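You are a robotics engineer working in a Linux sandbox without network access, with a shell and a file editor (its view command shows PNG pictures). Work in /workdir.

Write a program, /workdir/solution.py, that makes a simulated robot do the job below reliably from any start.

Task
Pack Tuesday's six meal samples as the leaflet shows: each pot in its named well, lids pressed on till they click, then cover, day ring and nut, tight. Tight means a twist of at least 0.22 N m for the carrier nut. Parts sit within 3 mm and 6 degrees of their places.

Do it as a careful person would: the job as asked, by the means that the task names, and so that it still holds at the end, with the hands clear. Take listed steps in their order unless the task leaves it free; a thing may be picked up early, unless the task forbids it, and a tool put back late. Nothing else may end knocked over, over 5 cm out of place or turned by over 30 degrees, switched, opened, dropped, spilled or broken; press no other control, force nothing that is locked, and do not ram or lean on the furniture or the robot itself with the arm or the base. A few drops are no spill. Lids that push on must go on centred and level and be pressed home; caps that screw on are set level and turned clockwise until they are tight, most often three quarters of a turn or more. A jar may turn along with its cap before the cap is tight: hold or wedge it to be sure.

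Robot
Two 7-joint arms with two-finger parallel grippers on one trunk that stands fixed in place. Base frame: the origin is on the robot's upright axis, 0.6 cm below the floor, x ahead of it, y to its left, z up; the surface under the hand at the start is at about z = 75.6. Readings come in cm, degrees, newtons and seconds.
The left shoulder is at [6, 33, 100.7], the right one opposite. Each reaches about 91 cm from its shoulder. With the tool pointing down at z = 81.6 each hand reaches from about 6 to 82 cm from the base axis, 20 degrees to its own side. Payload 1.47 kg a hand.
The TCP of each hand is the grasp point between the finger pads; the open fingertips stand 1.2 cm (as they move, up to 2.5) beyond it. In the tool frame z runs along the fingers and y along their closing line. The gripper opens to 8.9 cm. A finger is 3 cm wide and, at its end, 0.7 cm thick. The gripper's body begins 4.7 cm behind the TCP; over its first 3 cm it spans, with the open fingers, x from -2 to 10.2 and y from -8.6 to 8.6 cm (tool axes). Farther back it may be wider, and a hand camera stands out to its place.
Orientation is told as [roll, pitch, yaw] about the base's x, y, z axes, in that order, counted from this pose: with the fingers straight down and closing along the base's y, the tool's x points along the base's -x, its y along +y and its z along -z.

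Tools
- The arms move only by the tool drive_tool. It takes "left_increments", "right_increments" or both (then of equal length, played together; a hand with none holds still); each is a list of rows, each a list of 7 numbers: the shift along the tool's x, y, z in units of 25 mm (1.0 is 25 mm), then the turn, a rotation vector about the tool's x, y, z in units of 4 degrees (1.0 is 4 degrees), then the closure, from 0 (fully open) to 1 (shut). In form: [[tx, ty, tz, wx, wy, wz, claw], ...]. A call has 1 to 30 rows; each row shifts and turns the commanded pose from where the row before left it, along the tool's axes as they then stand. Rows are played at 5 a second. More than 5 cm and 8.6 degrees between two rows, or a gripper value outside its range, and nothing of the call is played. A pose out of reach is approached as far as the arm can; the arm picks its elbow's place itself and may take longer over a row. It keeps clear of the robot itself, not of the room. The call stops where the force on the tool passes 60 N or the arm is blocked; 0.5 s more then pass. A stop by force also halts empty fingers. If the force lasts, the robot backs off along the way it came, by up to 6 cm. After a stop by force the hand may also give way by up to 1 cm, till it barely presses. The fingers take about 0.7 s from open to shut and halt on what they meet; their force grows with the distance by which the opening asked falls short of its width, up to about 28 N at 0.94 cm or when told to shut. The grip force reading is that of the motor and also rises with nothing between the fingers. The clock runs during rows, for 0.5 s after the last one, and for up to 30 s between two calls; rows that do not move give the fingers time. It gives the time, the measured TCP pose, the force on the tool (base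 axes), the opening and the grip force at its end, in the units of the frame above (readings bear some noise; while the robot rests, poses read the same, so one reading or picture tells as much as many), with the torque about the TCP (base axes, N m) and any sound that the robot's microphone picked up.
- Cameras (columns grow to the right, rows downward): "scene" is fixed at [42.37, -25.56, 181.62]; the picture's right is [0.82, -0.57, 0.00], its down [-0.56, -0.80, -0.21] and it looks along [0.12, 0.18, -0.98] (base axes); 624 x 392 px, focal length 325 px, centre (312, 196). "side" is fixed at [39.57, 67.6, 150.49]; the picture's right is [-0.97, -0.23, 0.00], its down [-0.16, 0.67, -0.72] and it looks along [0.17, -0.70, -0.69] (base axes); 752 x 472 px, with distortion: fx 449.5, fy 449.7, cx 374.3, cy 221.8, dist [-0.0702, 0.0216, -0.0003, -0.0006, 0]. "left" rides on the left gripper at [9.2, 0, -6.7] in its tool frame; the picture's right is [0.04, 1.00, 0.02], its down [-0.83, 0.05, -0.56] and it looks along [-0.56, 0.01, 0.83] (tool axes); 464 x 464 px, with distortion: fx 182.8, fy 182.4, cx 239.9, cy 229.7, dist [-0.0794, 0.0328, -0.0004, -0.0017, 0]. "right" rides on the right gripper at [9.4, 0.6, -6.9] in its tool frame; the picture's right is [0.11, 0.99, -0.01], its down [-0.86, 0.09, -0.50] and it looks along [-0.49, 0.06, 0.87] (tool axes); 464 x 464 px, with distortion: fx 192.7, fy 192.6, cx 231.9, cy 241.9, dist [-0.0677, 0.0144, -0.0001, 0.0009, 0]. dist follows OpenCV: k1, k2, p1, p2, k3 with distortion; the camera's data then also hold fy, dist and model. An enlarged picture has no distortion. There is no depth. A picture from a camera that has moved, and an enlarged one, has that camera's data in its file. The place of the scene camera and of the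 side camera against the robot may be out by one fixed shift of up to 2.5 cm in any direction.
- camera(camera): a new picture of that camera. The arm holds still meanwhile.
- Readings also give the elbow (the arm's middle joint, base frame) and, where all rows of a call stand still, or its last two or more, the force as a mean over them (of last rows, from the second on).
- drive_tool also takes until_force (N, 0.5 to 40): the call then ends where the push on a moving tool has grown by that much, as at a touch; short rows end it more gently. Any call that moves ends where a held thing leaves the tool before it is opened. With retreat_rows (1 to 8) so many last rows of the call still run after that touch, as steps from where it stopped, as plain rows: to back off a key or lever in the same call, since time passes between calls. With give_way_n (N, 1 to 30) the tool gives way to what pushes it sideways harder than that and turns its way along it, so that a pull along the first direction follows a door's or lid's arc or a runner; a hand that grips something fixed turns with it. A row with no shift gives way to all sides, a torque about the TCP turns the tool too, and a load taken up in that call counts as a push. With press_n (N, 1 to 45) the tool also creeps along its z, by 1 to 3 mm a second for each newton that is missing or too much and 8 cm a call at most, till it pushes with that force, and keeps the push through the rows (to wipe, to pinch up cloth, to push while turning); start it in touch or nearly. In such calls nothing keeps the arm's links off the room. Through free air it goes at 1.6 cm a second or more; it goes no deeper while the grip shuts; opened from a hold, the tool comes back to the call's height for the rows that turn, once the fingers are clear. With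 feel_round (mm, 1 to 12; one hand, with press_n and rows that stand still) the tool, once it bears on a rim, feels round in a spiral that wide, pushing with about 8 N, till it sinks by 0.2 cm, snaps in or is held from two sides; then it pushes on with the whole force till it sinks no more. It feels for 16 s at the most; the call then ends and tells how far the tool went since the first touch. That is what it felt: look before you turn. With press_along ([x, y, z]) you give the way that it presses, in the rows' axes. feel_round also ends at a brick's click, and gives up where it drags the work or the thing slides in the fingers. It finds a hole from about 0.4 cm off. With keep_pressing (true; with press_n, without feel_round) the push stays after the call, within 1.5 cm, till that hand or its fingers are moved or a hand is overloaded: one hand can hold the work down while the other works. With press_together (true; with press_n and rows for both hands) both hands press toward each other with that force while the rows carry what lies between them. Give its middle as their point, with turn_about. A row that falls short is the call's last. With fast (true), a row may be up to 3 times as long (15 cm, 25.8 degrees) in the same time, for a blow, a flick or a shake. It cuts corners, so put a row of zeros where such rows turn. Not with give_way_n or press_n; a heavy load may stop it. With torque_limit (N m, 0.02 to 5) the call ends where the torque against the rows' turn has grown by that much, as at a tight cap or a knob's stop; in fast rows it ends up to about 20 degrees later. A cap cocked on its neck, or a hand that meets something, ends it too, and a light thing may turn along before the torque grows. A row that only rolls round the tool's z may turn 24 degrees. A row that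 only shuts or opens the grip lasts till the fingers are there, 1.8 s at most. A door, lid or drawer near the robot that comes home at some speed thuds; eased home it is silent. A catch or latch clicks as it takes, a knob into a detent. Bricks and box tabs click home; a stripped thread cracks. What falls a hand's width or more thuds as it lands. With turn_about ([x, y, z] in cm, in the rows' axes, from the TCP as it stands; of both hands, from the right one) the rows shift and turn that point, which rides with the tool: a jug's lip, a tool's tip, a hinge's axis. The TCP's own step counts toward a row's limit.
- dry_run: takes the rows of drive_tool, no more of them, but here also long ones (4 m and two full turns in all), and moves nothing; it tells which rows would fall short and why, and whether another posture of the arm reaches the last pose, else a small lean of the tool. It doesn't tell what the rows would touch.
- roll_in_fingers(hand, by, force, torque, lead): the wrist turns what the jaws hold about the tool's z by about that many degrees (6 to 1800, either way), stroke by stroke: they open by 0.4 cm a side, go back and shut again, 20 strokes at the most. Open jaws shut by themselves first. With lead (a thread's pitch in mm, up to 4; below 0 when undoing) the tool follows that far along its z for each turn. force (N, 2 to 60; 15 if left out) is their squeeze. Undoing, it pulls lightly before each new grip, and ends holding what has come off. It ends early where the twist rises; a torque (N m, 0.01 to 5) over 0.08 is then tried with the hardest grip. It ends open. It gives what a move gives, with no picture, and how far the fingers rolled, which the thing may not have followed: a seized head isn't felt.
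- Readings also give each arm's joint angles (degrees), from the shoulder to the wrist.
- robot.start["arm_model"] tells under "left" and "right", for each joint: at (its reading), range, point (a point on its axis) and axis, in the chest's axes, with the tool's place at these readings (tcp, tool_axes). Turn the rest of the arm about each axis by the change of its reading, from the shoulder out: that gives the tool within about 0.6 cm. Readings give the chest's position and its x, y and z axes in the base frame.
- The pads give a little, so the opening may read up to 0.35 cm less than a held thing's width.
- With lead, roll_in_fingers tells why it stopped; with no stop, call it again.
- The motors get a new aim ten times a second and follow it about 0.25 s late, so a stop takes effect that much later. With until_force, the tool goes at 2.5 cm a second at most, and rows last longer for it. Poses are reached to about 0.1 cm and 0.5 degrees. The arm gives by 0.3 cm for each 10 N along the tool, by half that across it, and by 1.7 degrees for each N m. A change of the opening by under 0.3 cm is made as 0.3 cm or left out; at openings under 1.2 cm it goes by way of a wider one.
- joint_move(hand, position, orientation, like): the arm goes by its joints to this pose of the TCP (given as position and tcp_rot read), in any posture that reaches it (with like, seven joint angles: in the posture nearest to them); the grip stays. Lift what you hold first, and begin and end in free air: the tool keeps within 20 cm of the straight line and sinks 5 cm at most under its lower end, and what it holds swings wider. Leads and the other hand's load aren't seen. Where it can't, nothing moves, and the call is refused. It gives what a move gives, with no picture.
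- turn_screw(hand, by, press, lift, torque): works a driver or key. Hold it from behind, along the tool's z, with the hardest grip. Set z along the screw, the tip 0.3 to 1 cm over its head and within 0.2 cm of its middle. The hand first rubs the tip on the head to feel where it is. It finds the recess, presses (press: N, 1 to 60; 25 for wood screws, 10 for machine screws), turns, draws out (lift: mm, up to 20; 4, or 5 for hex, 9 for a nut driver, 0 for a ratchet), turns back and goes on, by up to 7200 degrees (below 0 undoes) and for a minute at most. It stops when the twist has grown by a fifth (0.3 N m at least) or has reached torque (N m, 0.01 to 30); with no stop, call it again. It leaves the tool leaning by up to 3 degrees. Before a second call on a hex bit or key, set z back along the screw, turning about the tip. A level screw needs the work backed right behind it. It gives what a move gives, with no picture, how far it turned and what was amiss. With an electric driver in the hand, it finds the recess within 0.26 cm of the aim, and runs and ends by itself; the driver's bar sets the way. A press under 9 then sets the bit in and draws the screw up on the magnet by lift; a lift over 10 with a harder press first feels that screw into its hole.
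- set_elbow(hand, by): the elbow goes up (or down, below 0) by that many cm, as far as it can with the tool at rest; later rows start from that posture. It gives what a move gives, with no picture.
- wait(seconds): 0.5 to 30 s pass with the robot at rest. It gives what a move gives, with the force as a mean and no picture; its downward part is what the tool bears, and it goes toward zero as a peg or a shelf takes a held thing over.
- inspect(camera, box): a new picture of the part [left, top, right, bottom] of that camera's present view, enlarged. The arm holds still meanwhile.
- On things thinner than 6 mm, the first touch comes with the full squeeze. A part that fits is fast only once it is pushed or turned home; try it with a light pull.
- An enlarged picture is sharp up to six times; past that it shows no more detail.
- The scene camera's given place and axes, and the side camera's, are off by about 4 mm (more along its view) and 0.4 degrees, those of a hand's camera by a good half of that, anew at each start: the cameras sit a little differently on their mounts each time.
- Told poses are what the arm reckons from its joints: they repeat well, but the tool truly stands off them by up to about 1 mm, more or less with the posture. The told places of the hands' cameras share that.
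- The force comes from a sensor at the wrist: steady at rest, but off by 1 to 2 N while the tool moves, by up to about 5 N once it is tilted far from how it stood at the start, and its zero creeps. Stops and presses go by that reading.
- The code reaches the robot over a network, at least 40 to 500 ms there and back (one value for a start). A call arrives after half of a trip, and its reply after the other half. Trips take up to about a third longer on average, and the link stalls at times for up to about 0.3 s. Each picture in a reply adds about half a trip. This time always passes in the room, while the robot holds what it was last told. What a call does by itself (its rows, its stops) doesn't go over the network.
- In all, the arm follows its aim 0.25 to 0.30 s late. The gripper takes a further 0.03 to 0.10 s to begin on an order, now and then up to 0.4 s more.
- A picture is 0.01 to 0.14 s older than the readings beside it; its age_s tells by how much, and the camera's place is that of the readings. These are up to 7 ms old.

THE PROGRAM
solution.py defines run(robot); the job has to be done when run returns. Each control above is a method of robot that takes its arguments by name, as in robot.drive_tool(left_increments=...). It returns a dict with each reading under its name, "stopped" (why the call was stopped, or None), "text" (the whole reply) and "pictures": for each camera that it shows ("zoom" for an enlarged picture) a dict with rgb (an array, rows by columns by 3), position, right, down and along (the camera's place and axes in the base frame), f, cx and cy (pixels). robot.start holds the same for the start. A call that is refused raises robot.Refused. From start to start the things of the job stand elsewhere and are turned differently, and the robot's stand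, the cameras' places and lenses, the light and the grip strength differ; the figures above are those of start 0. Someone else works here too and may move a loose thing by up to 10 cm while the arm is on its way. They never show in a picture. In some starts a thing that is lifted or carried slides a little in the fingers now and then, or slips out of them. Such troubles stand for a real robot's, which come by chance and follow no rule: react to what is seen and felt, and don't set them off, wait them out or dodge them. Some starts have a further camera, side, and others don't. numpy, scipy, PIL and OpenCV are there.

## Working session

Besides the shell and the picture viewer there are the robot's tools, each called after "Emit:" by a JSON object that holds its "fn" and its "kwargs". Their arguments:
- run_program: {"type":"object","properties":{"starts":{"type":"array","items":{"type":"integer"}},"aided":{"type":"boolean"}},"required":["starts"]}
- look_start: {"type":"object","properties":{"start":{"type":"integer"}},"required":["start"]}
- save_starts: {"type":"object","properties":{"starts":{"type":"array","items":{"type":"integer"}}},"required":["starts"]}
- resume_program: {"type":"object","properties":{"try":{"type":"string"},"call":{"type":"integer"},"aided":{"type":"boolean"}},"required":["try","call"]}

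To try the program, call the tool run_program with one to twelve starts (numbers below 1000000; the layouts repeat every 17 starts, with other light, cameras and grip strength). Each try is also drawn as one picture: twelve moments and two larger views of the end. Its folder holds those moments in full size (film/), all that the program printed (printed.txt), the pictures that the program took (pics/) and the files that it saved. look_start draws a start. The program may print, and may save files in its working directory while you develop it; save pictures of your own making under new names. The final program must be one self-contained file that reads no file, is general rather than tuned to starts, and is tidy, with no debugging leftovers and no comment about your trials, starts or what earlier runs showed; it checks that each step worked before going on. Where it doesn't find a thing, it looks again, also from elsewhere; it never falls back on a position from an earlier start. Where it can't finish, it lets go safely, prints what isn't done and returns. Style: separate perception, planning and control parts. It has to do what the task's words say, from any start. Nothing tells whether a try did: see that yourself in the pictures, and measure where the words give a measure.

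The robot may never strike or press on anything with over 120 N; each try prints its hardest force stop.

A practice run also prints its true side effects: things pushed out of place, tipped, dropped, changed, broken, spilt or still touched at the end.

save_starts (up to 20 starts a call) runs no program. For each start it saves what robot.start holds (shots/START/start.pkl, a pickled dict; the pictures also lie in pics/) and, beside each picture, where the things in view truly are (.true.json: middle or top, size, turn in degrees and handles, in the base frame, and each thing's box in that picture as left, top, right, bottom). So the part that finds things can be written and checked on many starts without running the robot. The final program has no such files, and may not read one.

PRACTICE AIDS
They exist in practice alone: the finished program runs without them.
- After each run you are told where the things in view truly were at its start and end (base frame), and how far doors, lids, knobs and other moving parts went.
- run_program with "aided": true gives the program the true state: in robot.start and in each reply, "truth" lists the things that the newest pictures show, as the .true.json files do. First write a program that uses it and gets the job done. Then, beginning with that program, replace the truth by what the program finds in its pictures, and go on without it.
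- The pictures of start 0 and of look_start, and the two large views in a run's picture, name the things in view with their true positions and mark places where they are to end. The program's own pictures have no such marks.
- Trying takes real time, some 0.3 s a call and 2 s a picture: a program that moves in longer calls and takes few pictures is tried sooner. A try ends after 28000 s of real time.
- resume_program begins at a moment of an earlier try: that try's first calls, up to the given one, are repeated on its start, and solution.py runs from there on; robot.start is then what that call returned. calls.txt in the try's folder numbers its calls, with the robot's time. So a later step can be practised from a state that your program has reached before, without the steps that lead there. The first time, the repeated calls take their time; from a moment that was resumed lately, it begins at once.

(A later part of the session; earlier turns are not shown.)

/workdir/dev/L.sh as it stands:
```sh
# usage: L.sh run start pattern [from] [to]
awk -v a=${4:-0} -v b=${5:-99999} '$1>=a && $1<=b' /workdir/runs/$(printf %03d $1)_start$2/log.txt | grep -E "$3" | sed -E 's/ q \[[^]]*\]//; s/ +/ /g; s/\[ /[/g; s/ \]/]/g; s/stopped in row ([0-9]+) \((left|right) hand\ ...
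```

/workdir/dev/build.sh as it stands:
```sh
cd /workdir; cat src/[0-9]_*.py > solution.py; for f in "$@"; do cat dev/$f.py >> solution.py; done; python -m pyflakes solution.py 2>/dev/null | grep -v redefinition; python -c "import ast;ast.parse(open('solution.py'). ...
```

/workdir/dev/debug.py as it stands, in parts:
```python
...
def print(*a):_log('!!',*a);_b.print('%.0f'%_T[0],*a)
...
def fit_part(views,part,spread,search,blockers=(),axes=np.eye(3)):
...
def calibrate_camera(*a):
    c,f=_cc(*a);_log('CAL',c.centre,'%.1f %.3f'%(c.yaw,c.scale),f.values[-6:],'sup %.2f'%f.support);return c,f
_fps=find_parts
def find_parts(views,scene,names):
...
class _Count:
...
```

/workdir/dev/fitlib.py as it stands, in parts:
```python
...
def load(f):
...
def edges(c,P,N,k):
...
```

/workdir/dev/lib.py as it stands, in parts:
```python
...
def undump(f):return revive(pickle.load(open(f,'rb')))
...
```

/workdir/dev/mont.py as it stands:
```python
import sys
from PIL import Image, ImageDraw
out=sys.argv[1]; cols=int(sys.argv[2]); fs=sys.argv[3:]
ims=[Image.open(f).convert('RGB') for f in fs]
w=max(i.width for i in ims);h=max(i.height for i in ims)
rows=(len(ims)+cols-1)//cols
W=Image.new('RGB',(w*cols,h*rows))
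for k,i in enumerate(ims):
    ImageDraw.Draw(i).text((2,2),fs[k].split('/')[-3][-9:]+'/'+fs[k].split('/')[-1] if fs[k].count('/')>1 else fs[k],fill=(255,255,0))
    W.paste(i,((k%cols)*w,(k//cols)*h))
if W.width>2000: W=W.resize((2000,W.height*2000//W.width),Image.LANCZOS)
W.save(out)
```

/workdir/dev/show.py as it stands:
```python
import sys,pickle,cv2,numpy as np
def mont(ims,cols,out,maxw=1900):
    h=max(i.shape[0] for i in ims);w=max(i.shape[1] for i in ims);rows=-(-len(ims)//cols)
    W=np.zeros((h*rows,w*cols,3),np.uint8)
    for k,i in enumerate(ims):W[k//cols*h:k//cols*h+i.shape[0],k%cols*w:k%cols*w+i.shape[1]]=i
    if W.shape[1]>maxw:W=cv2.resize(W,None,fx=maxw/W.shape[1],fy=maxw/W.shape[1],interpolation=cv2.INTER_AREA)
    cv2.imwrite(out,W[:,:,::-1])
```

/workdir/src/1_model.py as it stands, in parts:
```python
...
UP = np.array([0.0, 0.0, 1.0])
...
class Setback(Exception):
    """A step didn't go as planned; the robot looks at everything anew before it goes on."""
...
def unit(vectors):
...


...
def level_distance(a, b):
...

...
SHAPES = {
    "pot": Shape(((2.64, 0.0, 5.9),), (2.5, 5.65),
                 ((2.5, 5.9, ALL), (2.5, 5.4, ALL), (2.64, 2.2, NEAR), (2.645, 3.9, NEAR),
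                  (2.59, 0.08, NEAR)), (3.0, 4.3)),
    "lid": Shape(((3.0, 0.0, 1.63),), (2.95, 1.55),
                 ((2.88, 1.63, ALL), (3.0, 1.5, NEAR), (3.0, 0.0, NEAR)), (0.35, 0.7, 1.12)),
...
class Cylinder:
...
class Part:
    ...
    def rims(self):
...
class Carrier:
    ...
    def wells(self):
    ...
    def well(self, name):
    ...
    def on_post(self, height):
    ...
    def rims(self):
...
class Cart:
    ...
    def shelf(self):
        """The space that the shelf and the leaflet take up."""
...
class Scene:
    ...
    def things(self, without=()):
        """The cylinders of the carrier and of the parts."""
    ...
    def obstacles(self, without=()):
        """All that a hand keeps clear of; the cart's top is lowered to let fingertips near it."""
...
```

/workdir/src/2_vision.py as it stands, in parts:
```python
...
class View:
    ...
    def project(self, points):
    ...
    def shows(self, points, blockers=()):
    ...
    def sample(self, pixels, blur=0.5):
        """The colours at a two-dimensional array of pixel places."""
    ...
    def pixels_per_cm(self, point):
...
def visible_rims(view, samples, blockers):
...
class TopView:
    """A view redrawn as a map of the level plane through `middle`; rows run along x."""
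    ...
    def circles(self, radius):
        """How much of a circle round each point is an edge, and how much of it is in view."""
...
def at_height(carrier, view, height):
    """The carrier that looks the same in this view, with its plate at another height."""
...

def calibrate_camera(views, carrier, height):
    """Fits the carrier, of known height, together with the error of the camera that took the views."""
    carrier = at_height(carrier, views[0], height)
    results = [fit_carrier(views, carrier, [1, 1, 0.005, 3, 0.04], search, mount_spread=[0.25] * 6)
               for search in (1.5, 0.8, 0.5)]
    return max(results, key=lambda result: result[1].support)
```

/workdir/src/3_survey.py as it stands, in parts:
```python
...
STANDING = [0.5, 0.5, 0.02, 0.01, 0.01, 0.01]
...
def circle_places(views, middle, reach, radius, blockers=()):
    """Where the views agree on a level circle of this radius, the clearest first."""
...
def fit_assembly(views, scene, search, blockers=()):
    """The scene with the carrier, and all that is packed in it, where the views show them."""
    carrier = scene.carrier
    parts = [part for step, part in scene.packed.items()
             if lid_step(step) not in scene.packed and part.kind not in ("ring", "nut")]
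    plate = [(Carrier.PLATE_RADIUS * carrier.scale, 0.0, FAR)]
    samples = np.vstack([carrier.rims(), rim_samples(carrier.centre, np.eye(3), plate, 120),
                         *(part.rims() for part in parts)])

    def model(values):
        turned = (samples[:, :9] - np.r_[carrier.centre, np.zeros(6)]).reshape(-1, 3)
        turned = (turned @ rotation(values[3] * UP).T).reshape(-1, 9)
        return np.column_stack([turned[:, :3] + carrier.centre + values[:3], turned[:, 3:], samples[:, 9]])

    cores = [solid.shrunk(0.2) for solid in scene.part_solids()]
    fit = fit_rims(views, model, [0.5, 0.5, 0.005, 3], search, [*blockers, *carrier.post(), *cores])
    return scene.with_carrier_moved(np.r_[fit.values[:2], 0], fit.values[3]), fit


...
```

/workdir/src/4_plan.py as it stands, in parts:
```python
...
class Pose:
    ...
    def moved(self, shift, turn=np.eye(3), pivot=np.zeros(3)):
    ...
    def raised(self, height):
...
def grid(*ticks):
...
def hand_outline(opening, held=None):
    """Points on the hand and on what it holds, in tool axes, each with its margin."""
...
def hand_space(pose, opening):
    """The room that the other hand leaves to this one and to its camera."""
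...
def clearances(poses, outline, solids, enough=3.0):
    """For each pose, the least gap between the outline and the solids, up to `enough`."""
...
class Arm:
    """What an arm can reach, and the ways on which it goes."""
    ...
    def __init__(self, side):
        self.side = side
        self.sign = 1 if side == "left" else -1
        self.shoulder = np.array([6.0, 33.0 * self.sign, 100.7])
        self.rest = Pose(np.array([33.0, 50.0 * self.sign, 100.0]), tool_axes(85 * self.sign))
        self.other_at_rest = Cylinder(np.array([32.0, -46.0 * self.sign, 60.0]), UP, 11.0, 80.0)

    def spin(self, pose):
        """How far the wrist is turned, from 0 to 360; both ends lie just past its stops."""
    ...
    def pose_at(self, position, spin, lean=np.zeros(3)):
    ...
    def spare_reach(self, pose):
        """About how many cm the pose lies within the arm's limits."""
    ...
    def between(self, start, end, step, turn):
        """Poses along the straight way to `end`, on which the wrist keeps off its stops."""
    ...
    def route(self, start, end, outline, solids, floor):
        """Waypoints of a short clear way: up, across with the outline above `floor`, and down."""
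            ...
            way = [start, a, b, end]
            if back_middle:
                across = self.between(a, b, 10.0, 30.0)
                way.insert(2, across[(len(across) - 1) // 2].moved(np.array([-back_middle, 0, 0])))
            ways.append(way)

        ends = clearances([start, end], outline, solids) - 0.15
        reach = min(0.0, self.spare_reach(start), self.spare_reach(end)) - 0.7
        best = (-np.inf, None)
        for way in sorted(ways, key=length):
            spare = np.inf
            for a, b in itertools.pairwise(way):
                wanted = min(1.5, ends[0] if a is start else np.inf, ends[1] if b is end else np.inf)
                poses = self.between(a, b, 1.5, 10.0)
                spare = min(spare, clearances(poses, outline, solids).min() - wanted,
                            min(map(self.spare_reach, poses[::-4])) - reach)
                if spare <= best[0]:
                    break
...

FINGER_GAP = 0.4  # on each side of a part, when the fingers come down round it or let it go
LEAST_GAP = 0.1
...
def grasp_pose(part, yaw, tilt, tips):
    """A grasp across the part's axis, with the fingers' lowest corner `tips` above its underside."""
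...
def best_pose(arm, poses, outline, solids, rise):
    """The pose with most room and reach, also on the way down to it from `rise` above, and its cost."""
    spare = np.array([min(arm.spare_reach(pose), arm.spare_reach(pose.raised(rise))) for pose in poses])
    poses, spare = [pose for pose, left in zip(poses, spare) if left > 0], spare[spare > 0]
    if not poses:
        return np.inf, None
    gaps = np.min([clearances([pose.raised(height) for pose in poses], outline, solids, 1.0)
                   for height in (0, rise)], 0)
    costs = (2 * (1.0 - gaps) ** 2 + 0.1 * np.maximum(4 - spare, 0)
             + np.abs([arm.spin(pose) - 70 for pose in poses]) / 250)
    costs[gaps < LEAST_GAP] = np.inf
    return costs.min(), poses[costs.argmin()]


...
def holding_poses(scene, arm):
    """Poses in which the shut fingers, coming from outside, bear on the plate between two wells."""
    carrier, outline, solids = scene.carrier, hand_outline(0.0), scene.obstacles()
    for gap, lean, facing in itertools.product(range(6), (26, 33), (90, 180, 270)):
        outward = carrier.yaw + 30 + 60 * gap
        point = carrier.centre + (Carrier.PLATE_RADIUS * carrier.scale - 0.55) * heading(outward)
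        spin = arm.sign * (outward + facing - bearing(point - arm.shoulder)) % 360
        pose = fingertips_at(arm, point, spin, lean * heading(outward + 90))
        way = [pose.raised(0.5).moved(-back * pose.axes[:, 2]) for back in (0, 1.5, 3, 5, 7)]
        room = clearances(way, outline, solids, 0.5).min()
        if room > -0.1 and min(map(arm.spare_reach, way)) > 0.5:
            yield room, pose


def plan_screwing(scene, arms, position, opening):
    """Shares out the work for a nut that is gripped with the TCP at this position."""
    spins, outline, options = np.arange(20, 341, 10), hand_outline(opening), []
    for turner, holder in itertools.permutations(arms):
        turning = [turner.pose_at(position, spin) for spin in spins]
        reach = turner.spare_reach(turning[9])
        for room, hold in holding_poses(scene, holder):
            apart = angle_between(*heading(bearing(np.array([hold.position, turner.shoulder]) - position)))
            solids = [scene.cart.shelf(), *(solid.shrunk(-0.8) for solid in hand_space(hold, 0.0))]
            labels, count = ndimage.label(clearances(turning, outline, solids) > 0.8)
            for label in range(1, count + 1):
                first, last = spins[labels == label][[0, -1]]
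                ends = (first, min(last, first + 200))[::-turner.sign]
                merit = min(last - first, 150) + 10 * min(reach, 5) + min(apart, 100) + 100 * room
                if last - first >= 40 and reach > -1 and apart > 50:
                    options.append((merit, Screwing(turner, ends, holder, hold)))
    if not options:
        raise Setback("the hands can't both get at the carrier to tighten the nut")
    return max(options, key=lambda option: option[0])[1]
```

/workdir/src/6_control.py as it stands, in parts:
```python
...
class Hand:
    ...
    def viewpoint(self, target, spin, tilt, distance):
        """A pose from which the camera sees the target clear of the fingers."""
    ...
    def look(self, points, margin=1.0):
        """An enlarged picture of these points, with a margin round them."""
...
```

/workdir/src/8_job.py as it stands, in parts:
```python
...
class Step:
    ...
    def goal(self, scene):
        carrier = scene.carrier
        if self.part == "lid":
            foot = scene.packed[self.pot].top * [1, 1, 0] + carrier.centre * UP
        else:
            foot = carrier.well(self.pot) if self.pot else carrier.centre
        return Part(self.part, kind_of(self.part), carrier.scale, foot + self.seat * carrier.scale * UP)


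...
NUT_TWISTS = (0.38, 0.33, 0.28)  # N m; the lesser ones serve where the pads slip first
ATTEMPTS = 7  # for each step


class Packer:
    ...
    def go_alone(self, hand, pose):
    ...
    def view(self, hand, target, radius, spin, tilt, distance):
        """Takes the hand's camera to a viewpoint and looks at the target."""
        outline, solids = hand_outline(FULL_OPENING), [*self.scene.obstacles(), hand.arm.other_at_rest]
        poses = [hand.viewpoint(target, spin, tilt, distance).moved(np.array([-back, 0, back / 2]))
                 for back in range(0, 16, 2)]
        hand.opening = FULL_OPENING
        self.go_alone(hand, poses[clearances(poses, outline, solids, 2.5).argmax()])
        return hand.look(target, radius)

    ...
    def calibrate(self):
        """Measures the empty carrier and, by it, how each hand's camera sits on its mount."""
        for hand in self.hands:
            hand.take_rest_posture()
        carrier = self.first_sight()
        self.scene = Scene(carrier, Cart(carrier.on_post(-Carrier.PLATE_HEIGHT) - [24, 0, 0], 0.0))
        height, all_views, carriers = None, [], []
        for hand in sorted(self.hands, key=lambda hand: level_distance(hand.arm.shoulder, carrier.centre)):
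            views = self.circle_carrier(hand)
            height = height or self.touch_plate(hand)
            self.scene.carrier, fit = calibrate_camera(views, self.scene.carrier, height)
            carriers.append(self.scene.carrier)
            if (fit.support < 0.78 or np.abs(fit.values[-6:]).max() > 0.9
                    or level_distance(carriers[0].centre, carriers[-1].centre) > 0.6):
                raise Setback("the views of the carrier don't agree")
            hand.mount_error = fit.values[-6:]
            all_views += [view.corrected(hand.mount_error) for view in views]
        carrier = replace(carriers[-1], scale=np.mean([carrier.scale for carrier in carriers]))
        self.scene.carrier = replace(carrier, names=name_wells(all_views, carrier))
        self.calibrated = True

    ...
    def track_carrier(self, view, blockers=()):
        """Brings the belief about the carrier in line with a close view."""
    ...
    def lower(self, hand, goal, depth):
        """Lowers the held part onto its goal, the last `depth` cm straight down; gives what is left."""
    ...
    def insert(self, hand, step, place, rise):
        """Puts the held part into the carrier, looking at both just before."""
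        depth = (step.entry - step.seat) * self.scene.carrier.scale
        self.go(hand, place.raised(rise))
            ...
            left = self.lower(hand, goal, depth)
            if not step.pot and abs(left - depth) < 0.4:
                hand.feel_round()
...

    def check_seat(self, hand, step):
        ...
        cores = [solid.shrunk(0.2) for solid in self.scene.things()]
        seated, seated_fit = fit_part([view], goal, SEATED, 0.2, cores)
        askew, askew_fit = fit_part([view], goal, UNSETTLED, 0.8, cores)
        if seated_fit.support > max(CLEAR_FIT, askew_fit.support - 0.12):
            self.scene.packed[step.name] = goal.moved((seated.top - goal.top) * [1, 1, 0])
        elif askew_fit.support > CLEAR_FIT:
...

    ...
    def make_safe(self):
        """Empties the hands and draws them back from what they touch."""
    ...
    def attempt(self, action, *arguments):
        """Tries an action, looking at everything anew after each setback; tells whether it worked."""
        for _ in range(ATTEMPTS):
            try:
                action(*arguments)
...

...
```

View /tmp/a.jpg

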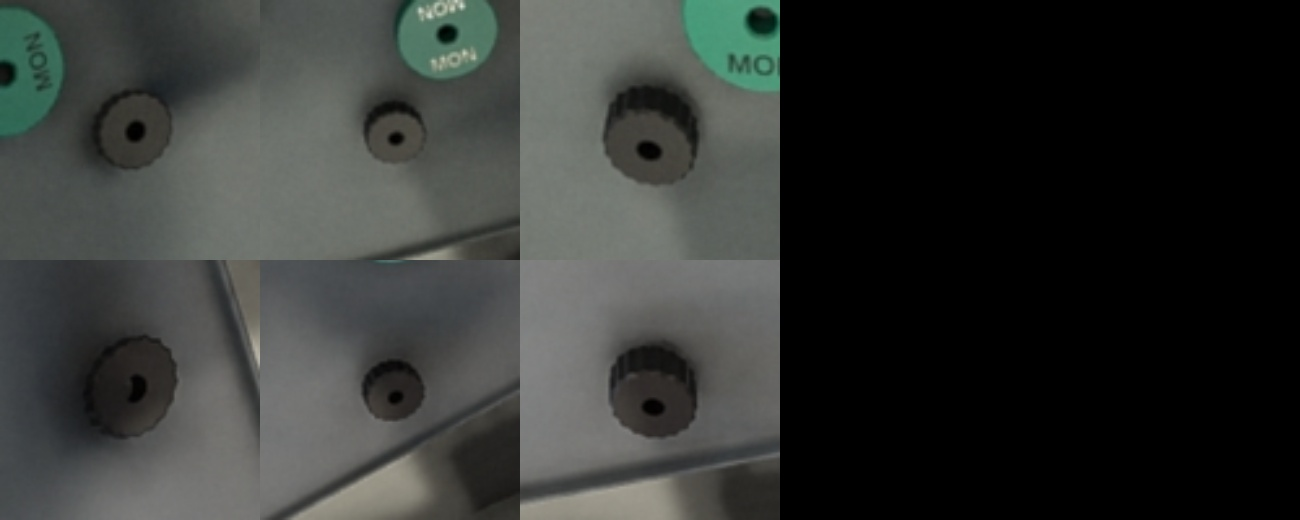

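```bash
cd /workdir && cat > dev/t9.py <<'E'
from lib import *
ims=[]
for run,p in(('020_start10',[65.6,-14.6,75.9]),('020_start11',[77.7,-11.1,77.2])):
    fs=sorted(glob.glob(f'runs/{run}/*_survey.pkl'));V,sc,names=undump(fs[1]);p=np.array(p);k=sc.carrier.scale
    mid=sc.carrier.on_post(.52-1.22+1.85);print(mid,p[2]+.9*k);row=[]
    pl=circle_places(V,mid,(28,48),1.6*k,[sc.cart.shelf()]);d=level_distance(pl,p);print(pl[d<3],np.where(d<3))
    for v in V:
        if v.shows(p):
            t=TopView(v,np.r_[p[:2],mid[2]],5,[sc.cart.shelf()]);s,sh=t.circles(1.6*k);i=np.unravel_index(s.argmax(),s.shape);print(t.points[i]-p,s.max(),sh[i])
            row+=[cv2.resize(t.colours*(.4+.6*t.seen[...,None])*1.5,None,fx=4,fy=4),cv2.resize(np.dstack([s*255]*3).clip(0,255),None,fx=4,fy=4)]
    ims.append(np.hstack(row))
cv2.imwrite('/tmp/a.jpg',np.vstack(ims)[:,:,::-1])
E
python dev/t9.py
```

```text
[54.51  9.22 76.78] 76.6947873443427
[[ 64.91 -14.38  76.78]] (array([0]),)
[-0.4   0.2   0.88] 0.7370577 1.0
[-0.8   0.2   0.88] 0.658873 1.0
[0.   0.2  0.88] 0.7677161 1.0
[62.38 11.59 78.14] 78.09765539222141
[[ 76.78 -10.61  78.14]] (array([0]),)
[-0.4   0.4   0.94] 0.7308063 1.0
[-0.2   0.    0.94] 0.7488264 1.0
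[-0.2   0.    0.94] 0.77505475 1.0[ WARN:0@1.559] global loadsave.cpp:1063 imwrite_ Unsupported depth image for selected encoder is fallbacked to CV_8U.
```

View /tmp/a.jpg

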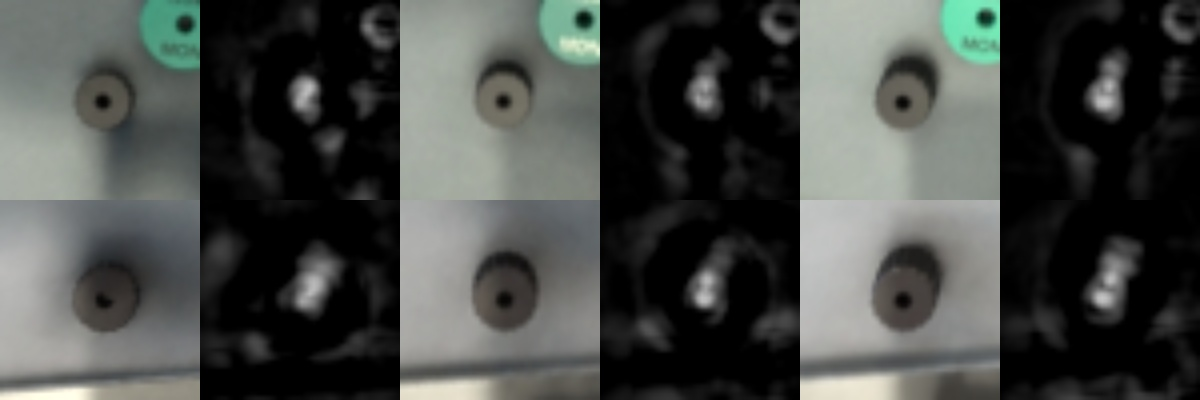

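```bash
cd /workdir && cat > dev/t10.py <<'E'
from lib import *
from multiprocessing import Pool
def truth(s):
    T=[]
    for f in glob.glob(f'shots/{s%17}/pics/*.true.json'):
        d=json.load(open(f));T+=d if isinstance(d,list) else d['things']
    return T
def one(f):
    V,sc,names=undump(f);T=truth(int(f.split('start')[1].split('/')[0]));t=time.time();find_parts(V,sc,names);t=time.time()-t;o=[];sup=[]
    miss=list(names)
    for p in sc.loose:
        miss.remove(p.name);c=[x['centre'] for x in T if p.name.lower() in x['name']]
        s=fit_part([v for v in V if v.shows(p.top)],p,STANDING,.2,[sc.cart.shelf(),*sc.things([p])])[1].support;sup.append((p.kind,s))
        if c and level_distance(np.array(c),p.base).min()>.45 or s<.6:o.append('%s %.1f s%.2f'%(p.name,level_distance(np.array(c),p.base).min() if c else -1,s))
    return f,miss,o,t,sup
if __name__=='__main__':
    R=Pool(2).map(one,sorted(glob.glob(f'runs/{sys.argv[1]}/*_survey.pkl')))
    for f,m,o,t,s in R:
        if m or o:print(f[5:-11],m,o)
    S=[x for r in R for x in r[4]]
    print(len(R),np.mean([r[3] for r in R]),{k:np.percentile([s for kk,s in S if kk==k],[0,5,50]) for k in SHAPES})
E
dev/E <<'E'
sub(2,'''def fit_rims(views''','''def rim_normals(view, samples):
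    """The directions, in the picture, that cross the rims."""
    along = view.project(samples[:, :3] + 0.01 * samples[:, 6:9]) - view.project(samples[:, :3])
    return unit(along[:, ::-1] * [1, -1])


def rim_scores(views, samples, shifts, blockers=()):
    """For each shift of the rims, roughly what share of them lies on edges."""
    scores = [np.zeros((len(shifts), 1))]
    for view in views:
        if len(seen := samples[visible_rims(view, samples, blockers)]):
            pixels = view.project(seen[:, :3] + shifts[:, None])
            across = rim_normals(view, seen) * max(1.0, 0.1 * view.pixels_per_cm(seen[0, :3]))
            before, after = view.sample(pixels - across), view.sample(pixels + across)
            contrast = ((after - before) ** 2).sum(2) / (6 + (before + after).mean(2) / 20) ** 2
            scores.append(contrast / (1 + contrast))
    return np.hstack(scores).mean(1)


def fit_rims(views''')
sub(2,'''            along = cameras[0].project(samples[:, :3] + 0.01 * samples[:, 6:9]) - pixels[0]
            normals = unit(along[:, ::-1] * [1, -1])
''','''            normals = rim_normals(cameras[0], samples)
''')
sub(4,'''def grid(*ticks):
    return np.array(list(itertools.product(*ticks)), float)


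''','')
sub(1,'''def rotation(vector):''','''def grid(*ticks):
    return np.array(list(itertools.product(*ticks)), float)


def rotation(vector):''')
sub(3,'''        part, fit = fit_part(near, part, STANDING, 0.4, blockers)
''','''        part = part.moved(shifts[rim_scores(near, part.rims(), shifts, blockers).argmax()])
        part, fit = fit_part(near, part, STANDING, 0.4, blockers)
''')
sub(3,'''    for part in itertools.islice(free''','''    shifts = grid(*[np.linspace(-1.2, 1.2, 17)] * 2, [0])
    for part in itertools.islice(free''')
E
python dev/t10.py '020_*'; python - <<'E'
import json,glob
print({(x['name'],x['tilt']) for f in glob.glob('/workdir/shots/*/pics/*.true.json') for x in (lambda d:d if isinstance(d,list) else d['things'])(json.load(open(f))) if x.get('tilt',0)>1})
E
```

```text
020_start1/040 [] ['Tuesday ring 0.0 s0.58']
020_start1/074 ['peas'] ['Tuesday ring 0.2 s0.60']
020_start1/164 [] ['mash 13.4 s0.73', 'Tuesday ring 0.1 s0.52']
020_start1/201 [] ['mash 13.3 s0.74', 'Tuesday ring 0.2 s0.57']
020_start1/238 [] ['mash 13.4 s0.74', 'Tuesday ring 0.2 s0.52']
020_start1/275 [] ['mash 13.4 s0.79']
020_start1/311 [] ['mash 13.3 s0.70', 'Tuesday ring 0.2 s0.54']
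020_start1/349 [] ['mash 13.4 s0.76']
020_start10/305 [] ['Tuesday ring 5.9 s0.78']
020_start14/097 [] ['soup 0.7 s0.84']
020_start4/278 [] ['lid 4.0 s0.98']
020_start4/326 [] ['lid 10.1 s0.92']
41 4.98589773875911 {'pot': array([0.62, 0.7 , 0.84]), 'lid': array([0.61, 0.7 , 0.87]), 'cover': array([0.77, 0.82, 0.94]), 'ring': array([0.52, 0.6 , 0.87]), 'nut': array([0.63, 0.72, 0.95])}
set()
```

```bash
cd /workdir && bash dev/L.sh 20 14 'PLAN nut|!!' | head -5; W=150 bash dev/L.sh 20 4 '.' 278 298 | grep -v SURVEY; bash dev/L.sh 20 15 '!!|CAL'; grep -B3 "isn't where" runs/020_start15/log.txt | cut -c1-130;  bash dev/L.sh 20 11 'ASM.*survey|feel_round'; grep -c feel_round runs/020_*/log.txt | tr '\n' ' '
```

```text
 76 157 !! Setback: the soup slipped out of the left hand.
133 270 !! Setback: the carrots slipped out of the right hand.
356 675 PLAN nut right cost 2.7 tilt 34 spins 29 72 [73.07 -20.83 76.49] [54.63 1.83 87.23] True
373 713 !! Setback: the right hand has no clear way.
396 768 !! Setback: the right hand has no clear way.
278 532 PLAN lid right cost 0.5 tilt 0 spins 71 40 [55.44 -18.2 75.5] [65.24 -1.05 81.07] True
279 540 l travel<rest [32.94 49.95 99.92] F [-0.3 0.3 -0.3] Tz 0.02 w 8.87 stops so far: 2
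280 544 l take_rest_posture<rest [33.01 49.99 100.05] F [0.1 -0.1 0.4] Tz 0.01 w 8.87 stops so far: 2
281 548 r travel<pick [55.41 -18.16 81.14] F [-0.3 -0.7 0.] Tz -0.02 w 6.8 stops so far: 2
282 548 FIT pick lid [0.07 0.02 -0.01 -0. 0. -0.] sup 0.94 84 [55.51 -18.18 75.49]
283 550 r feel<pick [55.47 -18.18 79.67] F [-0.3 -0.7 -0.6] Tz -0.01 w 6.8 stops so far: 2
284 552 r feel<pick [55.54 -18.23 77.99] F [-0.4 -0.7 -0.1] Tz -0.03 w 6.8 stops so far: 2
285 553 r set_fingers<grip [55.54 -18.24 78.] F [-0.4 -0.5 0.1] Tz -0.03 w 6.0 stops so far: 2
286 554 r shift<pick [55.57 -18.2 81.23] F [-0.4 -0.8 -0.5] Tz -0.03 w 6.0 stops so far: 2
287 558 r travel<insert [65.3 -1.03 86.49] F [-0.2 -0.8 -0.7] Tz -0.03 w 6.0 stops so far: 2
288 558 FIT check_grasp lid [0.04 -0.04 0.06 -0. 0.08 0.] sup 0.96 83 [65.18 -1.06 83.92]
288 558 ASM track_carrier<insert [-0.17 -0.04 -0. -0.58] sup 0.57 341 [64.71 6.29 76.18] 33.0
289 559 r feel<lower [65.1 -1.11 85.23] F [-0.6 -0.8 -0.5] Tz -0.04 w 6.0 stops so far: 2
290 562 r feel<lower [65.22 -1.05 84.34] F [0.7 0.4 0.2] Tz -0.03 w 6.0 stops so far: 2 TOUCH 8
291 563 r shift<insert [65.1 -1.11 87.03] F [-0.3 -0.4 -0.9] Tz -0.03 w 6.0 stops so far: 2
292 563 FIT check_grasp lid [-0.05 0.01 -0.02 0.04 -0.67 0.] sup 0.95 83 [65.07 -1.13 84.48]
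292 563 ASM track_carrier<insert [-0.01 0.03 -0. 0.21] sup 0.57 343 [64.71 6.32 76.18] 33.2
293 565 r feel<lower [65.13 -1.06 85.25] F [-0.5 -0.4 -0.3] Tz -0.04 w 6.0 stops so far: 2
294 567 r feel<lower [65.05 -1.02 84.58] F [0. -0.7 -0.3] Tz -0.04 w 6.0 stops so far: 2 TOUCH 7
295 569 r shift<insert [65. -1.04 87.03] F [-0.2 -0.9 -0.6] Tz -0.04 w 6.0 stops so far: 2
296 569 FIT check_grasp lid [0.05 0.06 -0.03 -0.14 -1.56 -0.] sup 0.95 81 [64.91 -0.99 84.51]
296 569 ASM track_carrier<insert [0.01 0.03 0. 0.1] sup 0.57 341 [64.71 6.35 76.18] 33.3
297 570 r feel<lower [65.18 -1.05 85.17] F [-0.1 -0.5 -0.1] Tz -0.03 w 6.0 stops so far: 2
298 573 r feel<lower [65.34 -1.1 84.56] F [-0.2 -0.6 -0.3] Tz -0.03 w 6.0 stops so far: 2 TOUCH 8
 14 32 CAL [66.08 10.2 75.91] 14.0 0.879 [0.13 -0.3 0.22 -0.91 -0.37 0.03] sup 0.90
 14 32 !! Setback: the views of the carrier don't agree.
 28 66 CAL [66.07 10.2 75.9] 14.1 0.881 [0.03 -0.17 0.17 -0.71 -0.15 -0.03] sup 0.89
 35 85 CAL [66.04 10.05 75.9] 13.9 0.879 [0.25 -0.01 -0.01 -0.08 -0.32 -0.22] sup 0.91
349 673 !! Setback: the carrier isn't where it was.
452 944 !! All is packed and the nut is tight.
347   671 l travel<tighten_nut [59.83 17.64 93.  ] F [-0.1  0.4 -0.2] Tz -0.02 w 4.35 q [-111  -36  113   96   35   70    9] stops
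348   673 l travel<tighten_nut [66.02 10.1  91.35] F [-0.2  0.4 -0.4] Tz -0.03 w 4.35 q [-123  -53  117   70   46   81   48] stops
349   673 ASM track_carrier<sight_nut [ 0.2   0.    0.   -0.36] sup 0.44 341 [66.2  10.09 75.9 ] 14.3
349   673 !! Setback: the carrier isn't where it was.
 23 56 ASM find_assembly<survey [-0. -0.01 0. 0.04] sup 0.89 491 [62.51 11.55 76.99] 29.9
302 581 ASM find_assembly<survey [0.04 -0. 0. -0.1] sup 0.80 408 [62.38 11.59 76.99] 29.9
323 625 ASM find_assembly<survey [-0. -0.03 0.01 0.01] sup 0.80 376 [62.3 11.56 76.99] 29.6
347 684 ASM find_assembly<survey [-0.02 0.01 0.01 0.05] sup 0.79 374 [62.3 11.6 76.99] 29.7
369 732 ASM find_assembly<survey [-0.06 -0.01 0.01 0.07] sup 0.77 379 [62.27 11.58 76.99] 29.7
runs/020_start1/log.txt:0 runs/020_start10/log.txt:0 runs/020_start11/log.txt:0 runs/020_start12/log.txt:0 runs/020_start13/log.txt:0 runs/020_start14/log.txt:1 runs/020_start15/log.txt:0 runs/020_start3/log.txt:0 runs/020_start4/log.txt:0 runs/020_start5/log.txt:0 runs/020_start7/log.txt:0 runs/020_start9/log.txt:0 
```

```bash
cd /workdir && sed -i "s/s\/ +\/ \/g; /s\/stops so far: [0-9]+\/\/; s\/ +\/ \/g; /" dev/L.sh; W=260 bash dev/L.sh 20 14 '.' 363 374;  bash dev/L.sh 20 4 'CAL'; python dev/mont.py /tmp/a.jpg 3 runs/020_start15/349_asm.jpg runs/020_start4/292_asm.jpg runs/020_start4/292_check_grasp.jpg
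```

```text
363 692 r travel<insert [53.99 2.16 93.43] F [0.5 0. 0.6] Tz -0.01 w 3.21
364 692 FIT check_grasp nut [-0.09 0. 0.12 -0.05 0.22 0.03] sup 0.93 114 [54.66 1.66 90.08]
364 692 ASM track_carrier<insert [-0.01 0.01 -0.01 1.06] sup 0.83 105 [54.63 1.84 77.18] 33.4
365 693 r feel<lower [53.98 2.4 92.24] F [-0.2 -0.2 0.5] Tz 0.05 w 3.21
366 696 r feel<lower [53.98 2.34 91.44] F [1.6 0.1 1.] Tz 0.06 w 3.21 TOUCH 8
367 699 r feel_round<insert [54.12 2.27 90.6] F [1.3 -0.3 1.8] Tz 0.05 w 3.21 the right tool went since the first touch: [0.11, -0.04, -0.82] stopped in row 3 (right hand): it sank and bears again, or is held from two sides; the commanded pose is now t
368 700 r set_fingers<let_go [54.11 2.27 90.59] F [-0.1 -0.6 0.6] Tz 0.06 w 4.11
369 701 r shift<release [54.09 2.28 94.06] F [-0.5 0.1 0.5] Tz 0.03 w 4.11
370 701 ASM track_carrier<check_seat [0. 0. -0. -0.46] sup 0.82 114 [54.63 1.84 77.18] 32.9
370 701 FIT check_seat nut [0.13 -0.02 0.01 0. 0. 0.] sup 0.96 117 [54.76 1.82 87.24]
370 701 FIT check_seat nut [0.12 -0. 0.02 0.26 0.34 0.] sup 0.97 117 [54.74 1.84 87.25]
371 707 r travel<rest [33.05 -50.05 100.04] F [-0.2 -0.4 0.4] Tz 0.02 w 0.0
372 713 l travel<tighten_nut [54.71 1.77 93.5] F [-0.3 0.3 0.7] Tz 0.01 w 4.56
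373 713 ASM track_carrier<sight_nut [-0.01 -0.13 -0.01 0.37] sup 0.74 277 [54.62 1.71 77.18] 33.3
373 713 FIT sight_nut nut [0.03 0.06 -0.01 -0. 0. 0.] sup 0.83 116 [54.79 1.75 87.22]
373 713 !! Setback: the right hand has no clear way.
373 713 STEP nut
374 718 l travel<view [53.74 0.62 109.15] F [-0.5 0.3 0.8] Tz 0.01 w 8.85
 14 33 CAL [64.92 6.34 76.19] 33.4 1.001 [-0.04 0.06 -0.11 -0.12 -0.06 0.02] sup 0.91
 21 51 CAL [64.93 6.39 76.18] 33.5 1.000 [0.14 -0.12 -0.21 -0.09 -0.02 0.09] sup 0.89
```

View /tmp/a.jpg

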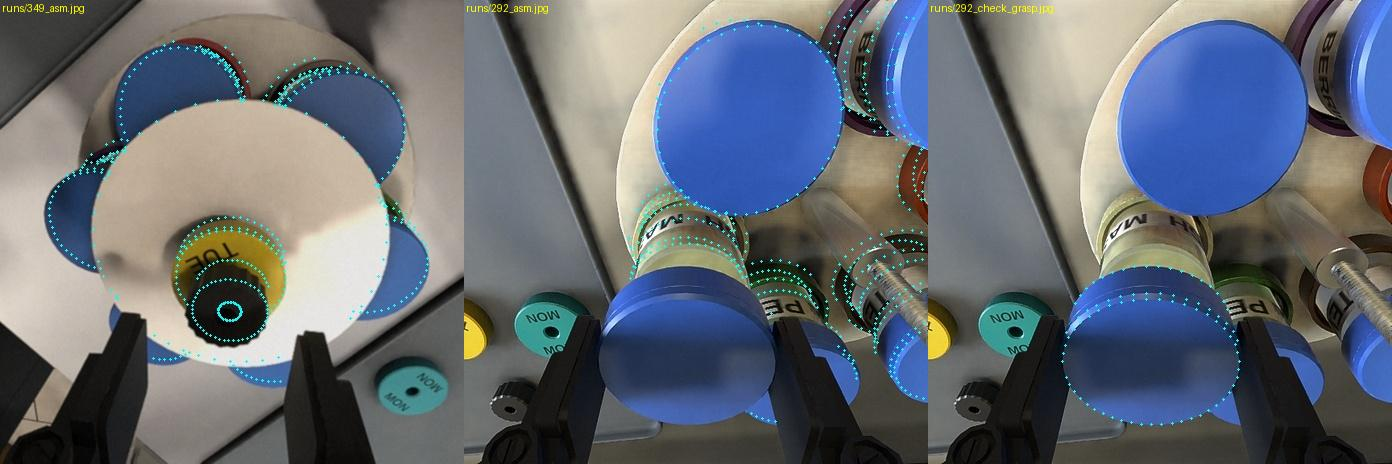

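```bash
cd /workdir && cat > dev/t4.py <<'E'
from lib import *
sc=undump('runs/020_start14/373_state.pkl')[0];arms=[Arm('left'),Arm('right')];nut=sc.packed['nut'];pos=grasp_pose(nut,0,0,.55).position
p=plan_screwing(sc,arms,pos,nut.grip_width+1.4);a=p.holder;above=p.turner.pose_at(pos,np.mean(p.spins)).raised(3.5);e=p.hold.moved(-7*p.hold.axes[:,2])
print(p.spins,a.side,e.position,a.spin(e),a.spin(p.hold),[round(a.spare_reach(e.raised(h)),1) for h in(0,3,6,9)],a.spin(a.rest),a.spare_reach(a.rest))
for so in(sc.obstacles(),hand_space(above,4.6)):print(clearances([e.raised(h) for h in(0,3,6,9)],hand_outline(0),so))
W=a.between(a.rest,e.raised(4),4,20);print(np.array([a.spare_reach(w) for w in W]),clearances(W,hand_outline(0),sc.obstacles()),clearances(W,hand_outline(0),hand_space(above,4.6)))
E
python dev/t4.py
```

```text
(np.int64(220), np.int64(20)) right [ 48.35 -10.76  85.94] 324.4188746057227 326.9125527010714 [np.float64(5.9), np.float64(5.9), np.float64(5.9), np.float64(5.9)] 52.80426606528675 11.601422021762252
[3. 3. 3. 3.]
[2.85 1.72 1.26 1.71]
[16.13 16.04 15.5  14.98 14.49 14.02 13.6  13.21 12.88 12.6  12.39 12.25 12.2  12.23 12.36 12.58 12.9  13.33 10.39  5.86] [3. 3. 3. 3. 3. 3. 3. 3. 3. 3. 3. 3. 3. 3. 3. 3. 3. 3. 3. 3.] [3.   3.   3.   3.   3.   3.   3.   3.   3.   3.   3.   3.   3.   3.   3.   3.   3.   2.88 2.22 1.72]
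```

```bash
cd /workdir && cat >> dev/t4.py <<'E'
so=[*sc.obstacles(),*hand_space(above,4.6)]
try:print([w.position for w in a.route(a.rest,e,hand_outline(0),so,sc.carrier.table+8)])
except Setback as x:print(x)
W=a.between(a.rest,e.raised(2),1.5,10);print(clearances(W,hand_outline(0),so).min())
print(clearances([p.turner.pose_at(pos,s).raised(3.5) for s in(20,120,220)],hand_outline(4.6),hand_space(e,0)))
E
python dev/t4.py | tail -3;  W=120 bash dev/L.sh 20 14 '.' 390 397; sed -n '/^372/p' runs/020_start14/log.txt
```

```text
[array([ 33., -50., 100.]), array([ 48.35, -10.76,  86.88]), array([ 48.35, -10.76,  85.94])]
1.7768092362392447
[3. 3. 3.]
390 752 r travel<view [54.73 -22.27 109.07] F [0. 0.2 0.1] Tz 0.01 w 8.88
392 756 r travel<view [51.56 -23.23 109.06] F [-0.3 0. 0.5] Tz 0.01 w 8.88
393 756 SURVEY k 0.975 [54.63 1.69 77.18] [38.07 -0.05 75.99] 6.0 2 2 of 2 [('Wednesday ring', 65.1, -31.5), ('Monday ri
394 762 r travel<rest [33. -49.94 100.07] F [0. -0.3 0.2] Tz 0.02 w 0.0
395 768 l travel<tighten_nut [54.85 1.74 93.75] F [-0.2 -0.3 1.1] Tz 0.02 w 4.65
396 768 ASM track_carrier<sight_nut [0.02 -0.01 0.01 0.4] sup 0.69 274 [54.65 1.68 77.18] 33.3
396 768 FIT sight_nut nut [-0.03 0. 0.1 -0. -0. 0.] sup 0.80 116 [54.78 1.72 87.32]
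396 768 !! Setback: the right hand has no clear way.
396 768 STEP nut
397 773 l travel<view [53.72 0.56 108.97] F [-0.4 0. 0.9] Tz 0.02 w 8.88
372   713 l travel<tighten_nut [54.71  1.77 93.5 ] F [-0.3  0.3  0.7] Tz 0.01 w 4.56 q [-99 -40 114  90  37  74 -83]
```

```bash
cd /workdir && cat > dev/t4.py <<'E'
from lib import *
arms=[Arm('left'),Arm('right')]
sc=undump('runs/020_start14/373_asm.pkl')[1];nut=sc.packed['nut'];pos=grasp_pose(nut,0,0,.55).position
p=plan_screwing(sc,arms,pos,nut.grip_width+1.4);a=p.holder;above=p.turner.pose_at(pos,np.mean(p.spins)).raised(3.5);e=p.hold.moved(-7*p.hold.axes[:,2])
print(p.spins,a.side,e.position,a.spin(e),a.spin(p.hold),[round(a.spare_reach(e.raised(h)),1) for h in(0,3,6,9)])
for so in(sc.obstacles(),hand_space(above,4.6)):print(clearances([e.raised(h) for h in(0,3,6,9)],hand_outline(0),so))
so=[*sc.obstacles(),*hand_space(above,4.6)]
try:print([w.position for w in a.route(a.rest,e,hand_outline(0),so,sc.carrier.table+8)])
except Setback as x:print(x)
W=a.between(a.rest,e.raised(2),3,20);print(np.array([a.spare_reach(w) for w in W]),clearances(W,hand_outline(0),sc.obstacles()),clearances(W,hand_outline(0),hand_space(above,4.6)))
E
python dev/t4.py
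```

```text
(np.int64(220), np.int64(20)) right [62.21 -9.87 85.94] 259.4428256517125 263.0120641084326 [np.float64(5.4), np.float64(4.9), np.float64(4.3), np.float64(3.6)]
[0.45 0.45 0.45 0.45]
[3.   1.45 1.19 1.26]
the right hand has no clear way
[15.43 18.07 18.72 19.5  20.39 21.41 22.54 22.22 20.88 19.44 17.91 16.29 14.59 12.82 10.98  9.07  7.1   5.08] [3.   3.   3.   3.   3.   3.   3.   3.   3.   3.   3.   3.   3.   3.   3.   3.   2.36 0.45] [3.   3.   3.   3.   3.   3.   3.   3.   3.   3.   3.   3.   3.   3.   2.34 1.89 2.39 1.91]
```

```bash
cd /workdir && dev/E <<'E'
between(4,'        best = (-np.inf, None)\n        for way in sorted','FINGER_GAP = 0.4','''        least, best = min(0.7, *ends) - 0.2, (-np.inf, None)
        for way in sorted(ways, key=length):
            spare = np.inf
            for a, b in itertools.pairwise(way):
                wanted = min(1.5, ends[0] if a is start else np.inf, ends[1] if b is end else np.inf)
                poses = self.between(a, b, 1.5, 10.0)
                gap = clearances(poses, outline, solids).min()
                within = min(map(self.spare_reach, poses[::-4])) - reach
                spare = min(spare, gap - wanted, within) if gap > least and within > -0.8 else -np.inf
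                if spare <= best[0]:
                    break
            if spare > best[0]:
                best = (spare, way[1:])
            if spare >= 0:
                break
        if best[1] is None:
            raise Setback(f"the {self.side} hand has no clear way")
        return best[1]


''')
sub(4,'''        self.other_at_rest = Cylinder(''','''        self.favoured_spin = 70.0
        self.other_at_rest = Cylinder(''')
sub(4,"np.abs([arm.spin(pose) - 70 for pose in poses]) / 250","np.abs([arm.spin(pose) - arm.favoured_spin for pose in poses]) / 250")
sub(4,'''        room = clearances(way, outline, solids, 0.5).min()
''','''        room = min(*clearances(way, outline, solids, 0.5), *clearances(way, outline, [scene.cart.shelf()]) - 2)
''')
sub(4,'''                merit = min(last - first, 150) + 10 * min(reach, 5) + min(apart, 100) + 100 * room
''','''                merit = (min(last - first, 150) + 10 * min(reach, 5) + min(apart, 100) + 100 * room
                         - abs(holder.spin(hold) - holder.favoured_spin) / 8)
''')
sub(3,"fit_rims(views, model, [0.5, 0.5, 0.005, 3]","fit_rims(views, model, [0.5, 0.5, 0.1, 3]")
sub(8,'''        if self.part == "lid":
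            foot = scene.packed[self.pot].top * [1, 1, 0] + carrier.centre * UP
        else:
            foot = carrier.well(self.pot) if self.pot else carrier.centre
''','''        foot = carrier.well(self.pot) if self.pot else carrier.centre
''')
sub(8,"seated, seated_fit = fit_part(","_, seated_fit = fit_part(")
sub(8,"= goal.moved((seated.top - goal.top) * [1, 1, 0])","= goal")
sub(8,"ATTEMPTS = 7  # for each step\n","ATTEMPTS = (70, 70, 130, 30, 190, 100, 250)  # the wrists' favoured spin in each attempt at a step\n")
sub(8,'''        for _ in range(ATTEMPTS):
            try:''','''        for spin in ATTEMPTS:
            for arm in self.arms:
                arm.favoured_spin = spin
            try:''')
sub(8,'''        poses = [hand.viewpoint(target, spin,''','''        spin += abs(hand.arm.favoured_spin - ATTEMPTS[0]) / 4
        poses = [hand.viewpoint(target, spin,''')
sub(8,'''            self.scene.carrier, fit = calibrate_camera(views, self.scene.carrier, height)
''','''            self.scene.carrier = at_height(self.scene.carrier, views[0], height)
            views += [self.view(hand, self.scene.carrier.centre, 11, spin, 0, 16) for spin in (40, 120)]
            self.scene.carrier, fit = calibrate_camera(views, self.scene.carrier)
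''')
sub(8,"np.abs(fit.values[-6:]).max() > 0.9","np.abs(fit.values[-6:]).max() > 1.2")
sub(2,'''def calibrate_camera(views, carrier, height):''','''def calibrate_camera(views, carrier):''')
sub(2,'''    carrier = at_height(carrier, views[0], height)
''','')
sub(8,"if not step.pot and abs(left - depth) < 0.4:","if abs(left - depth) < 0.4:")
E
cat > dev/x2.py <<'E'

def run(robot):
    p=Packer(_Count(robot));p.attempt(lambda:(p.make_safe(),p.calibrate()))
    c=p.scene.carrier
    for h in p.hands:
        for w,spin in zip(c.wells()[[0,2,4]],(40,70,130)):
            try:p.go_alone(h,h.arm.pose_at(w+9.5*UP,spin));p.track_carrier(h.look(w+5*h.facing,7))
            except Setback as e:print(e)
E
sed -i "s/    c,f=_cc(\*a);_log/    _dump('%03d_cal'%_CALL[0],*a);c,f=_cc(*a);_log/" dev/debug.py; bash dev/build.sh debug x2
```

```text
(no output)
```

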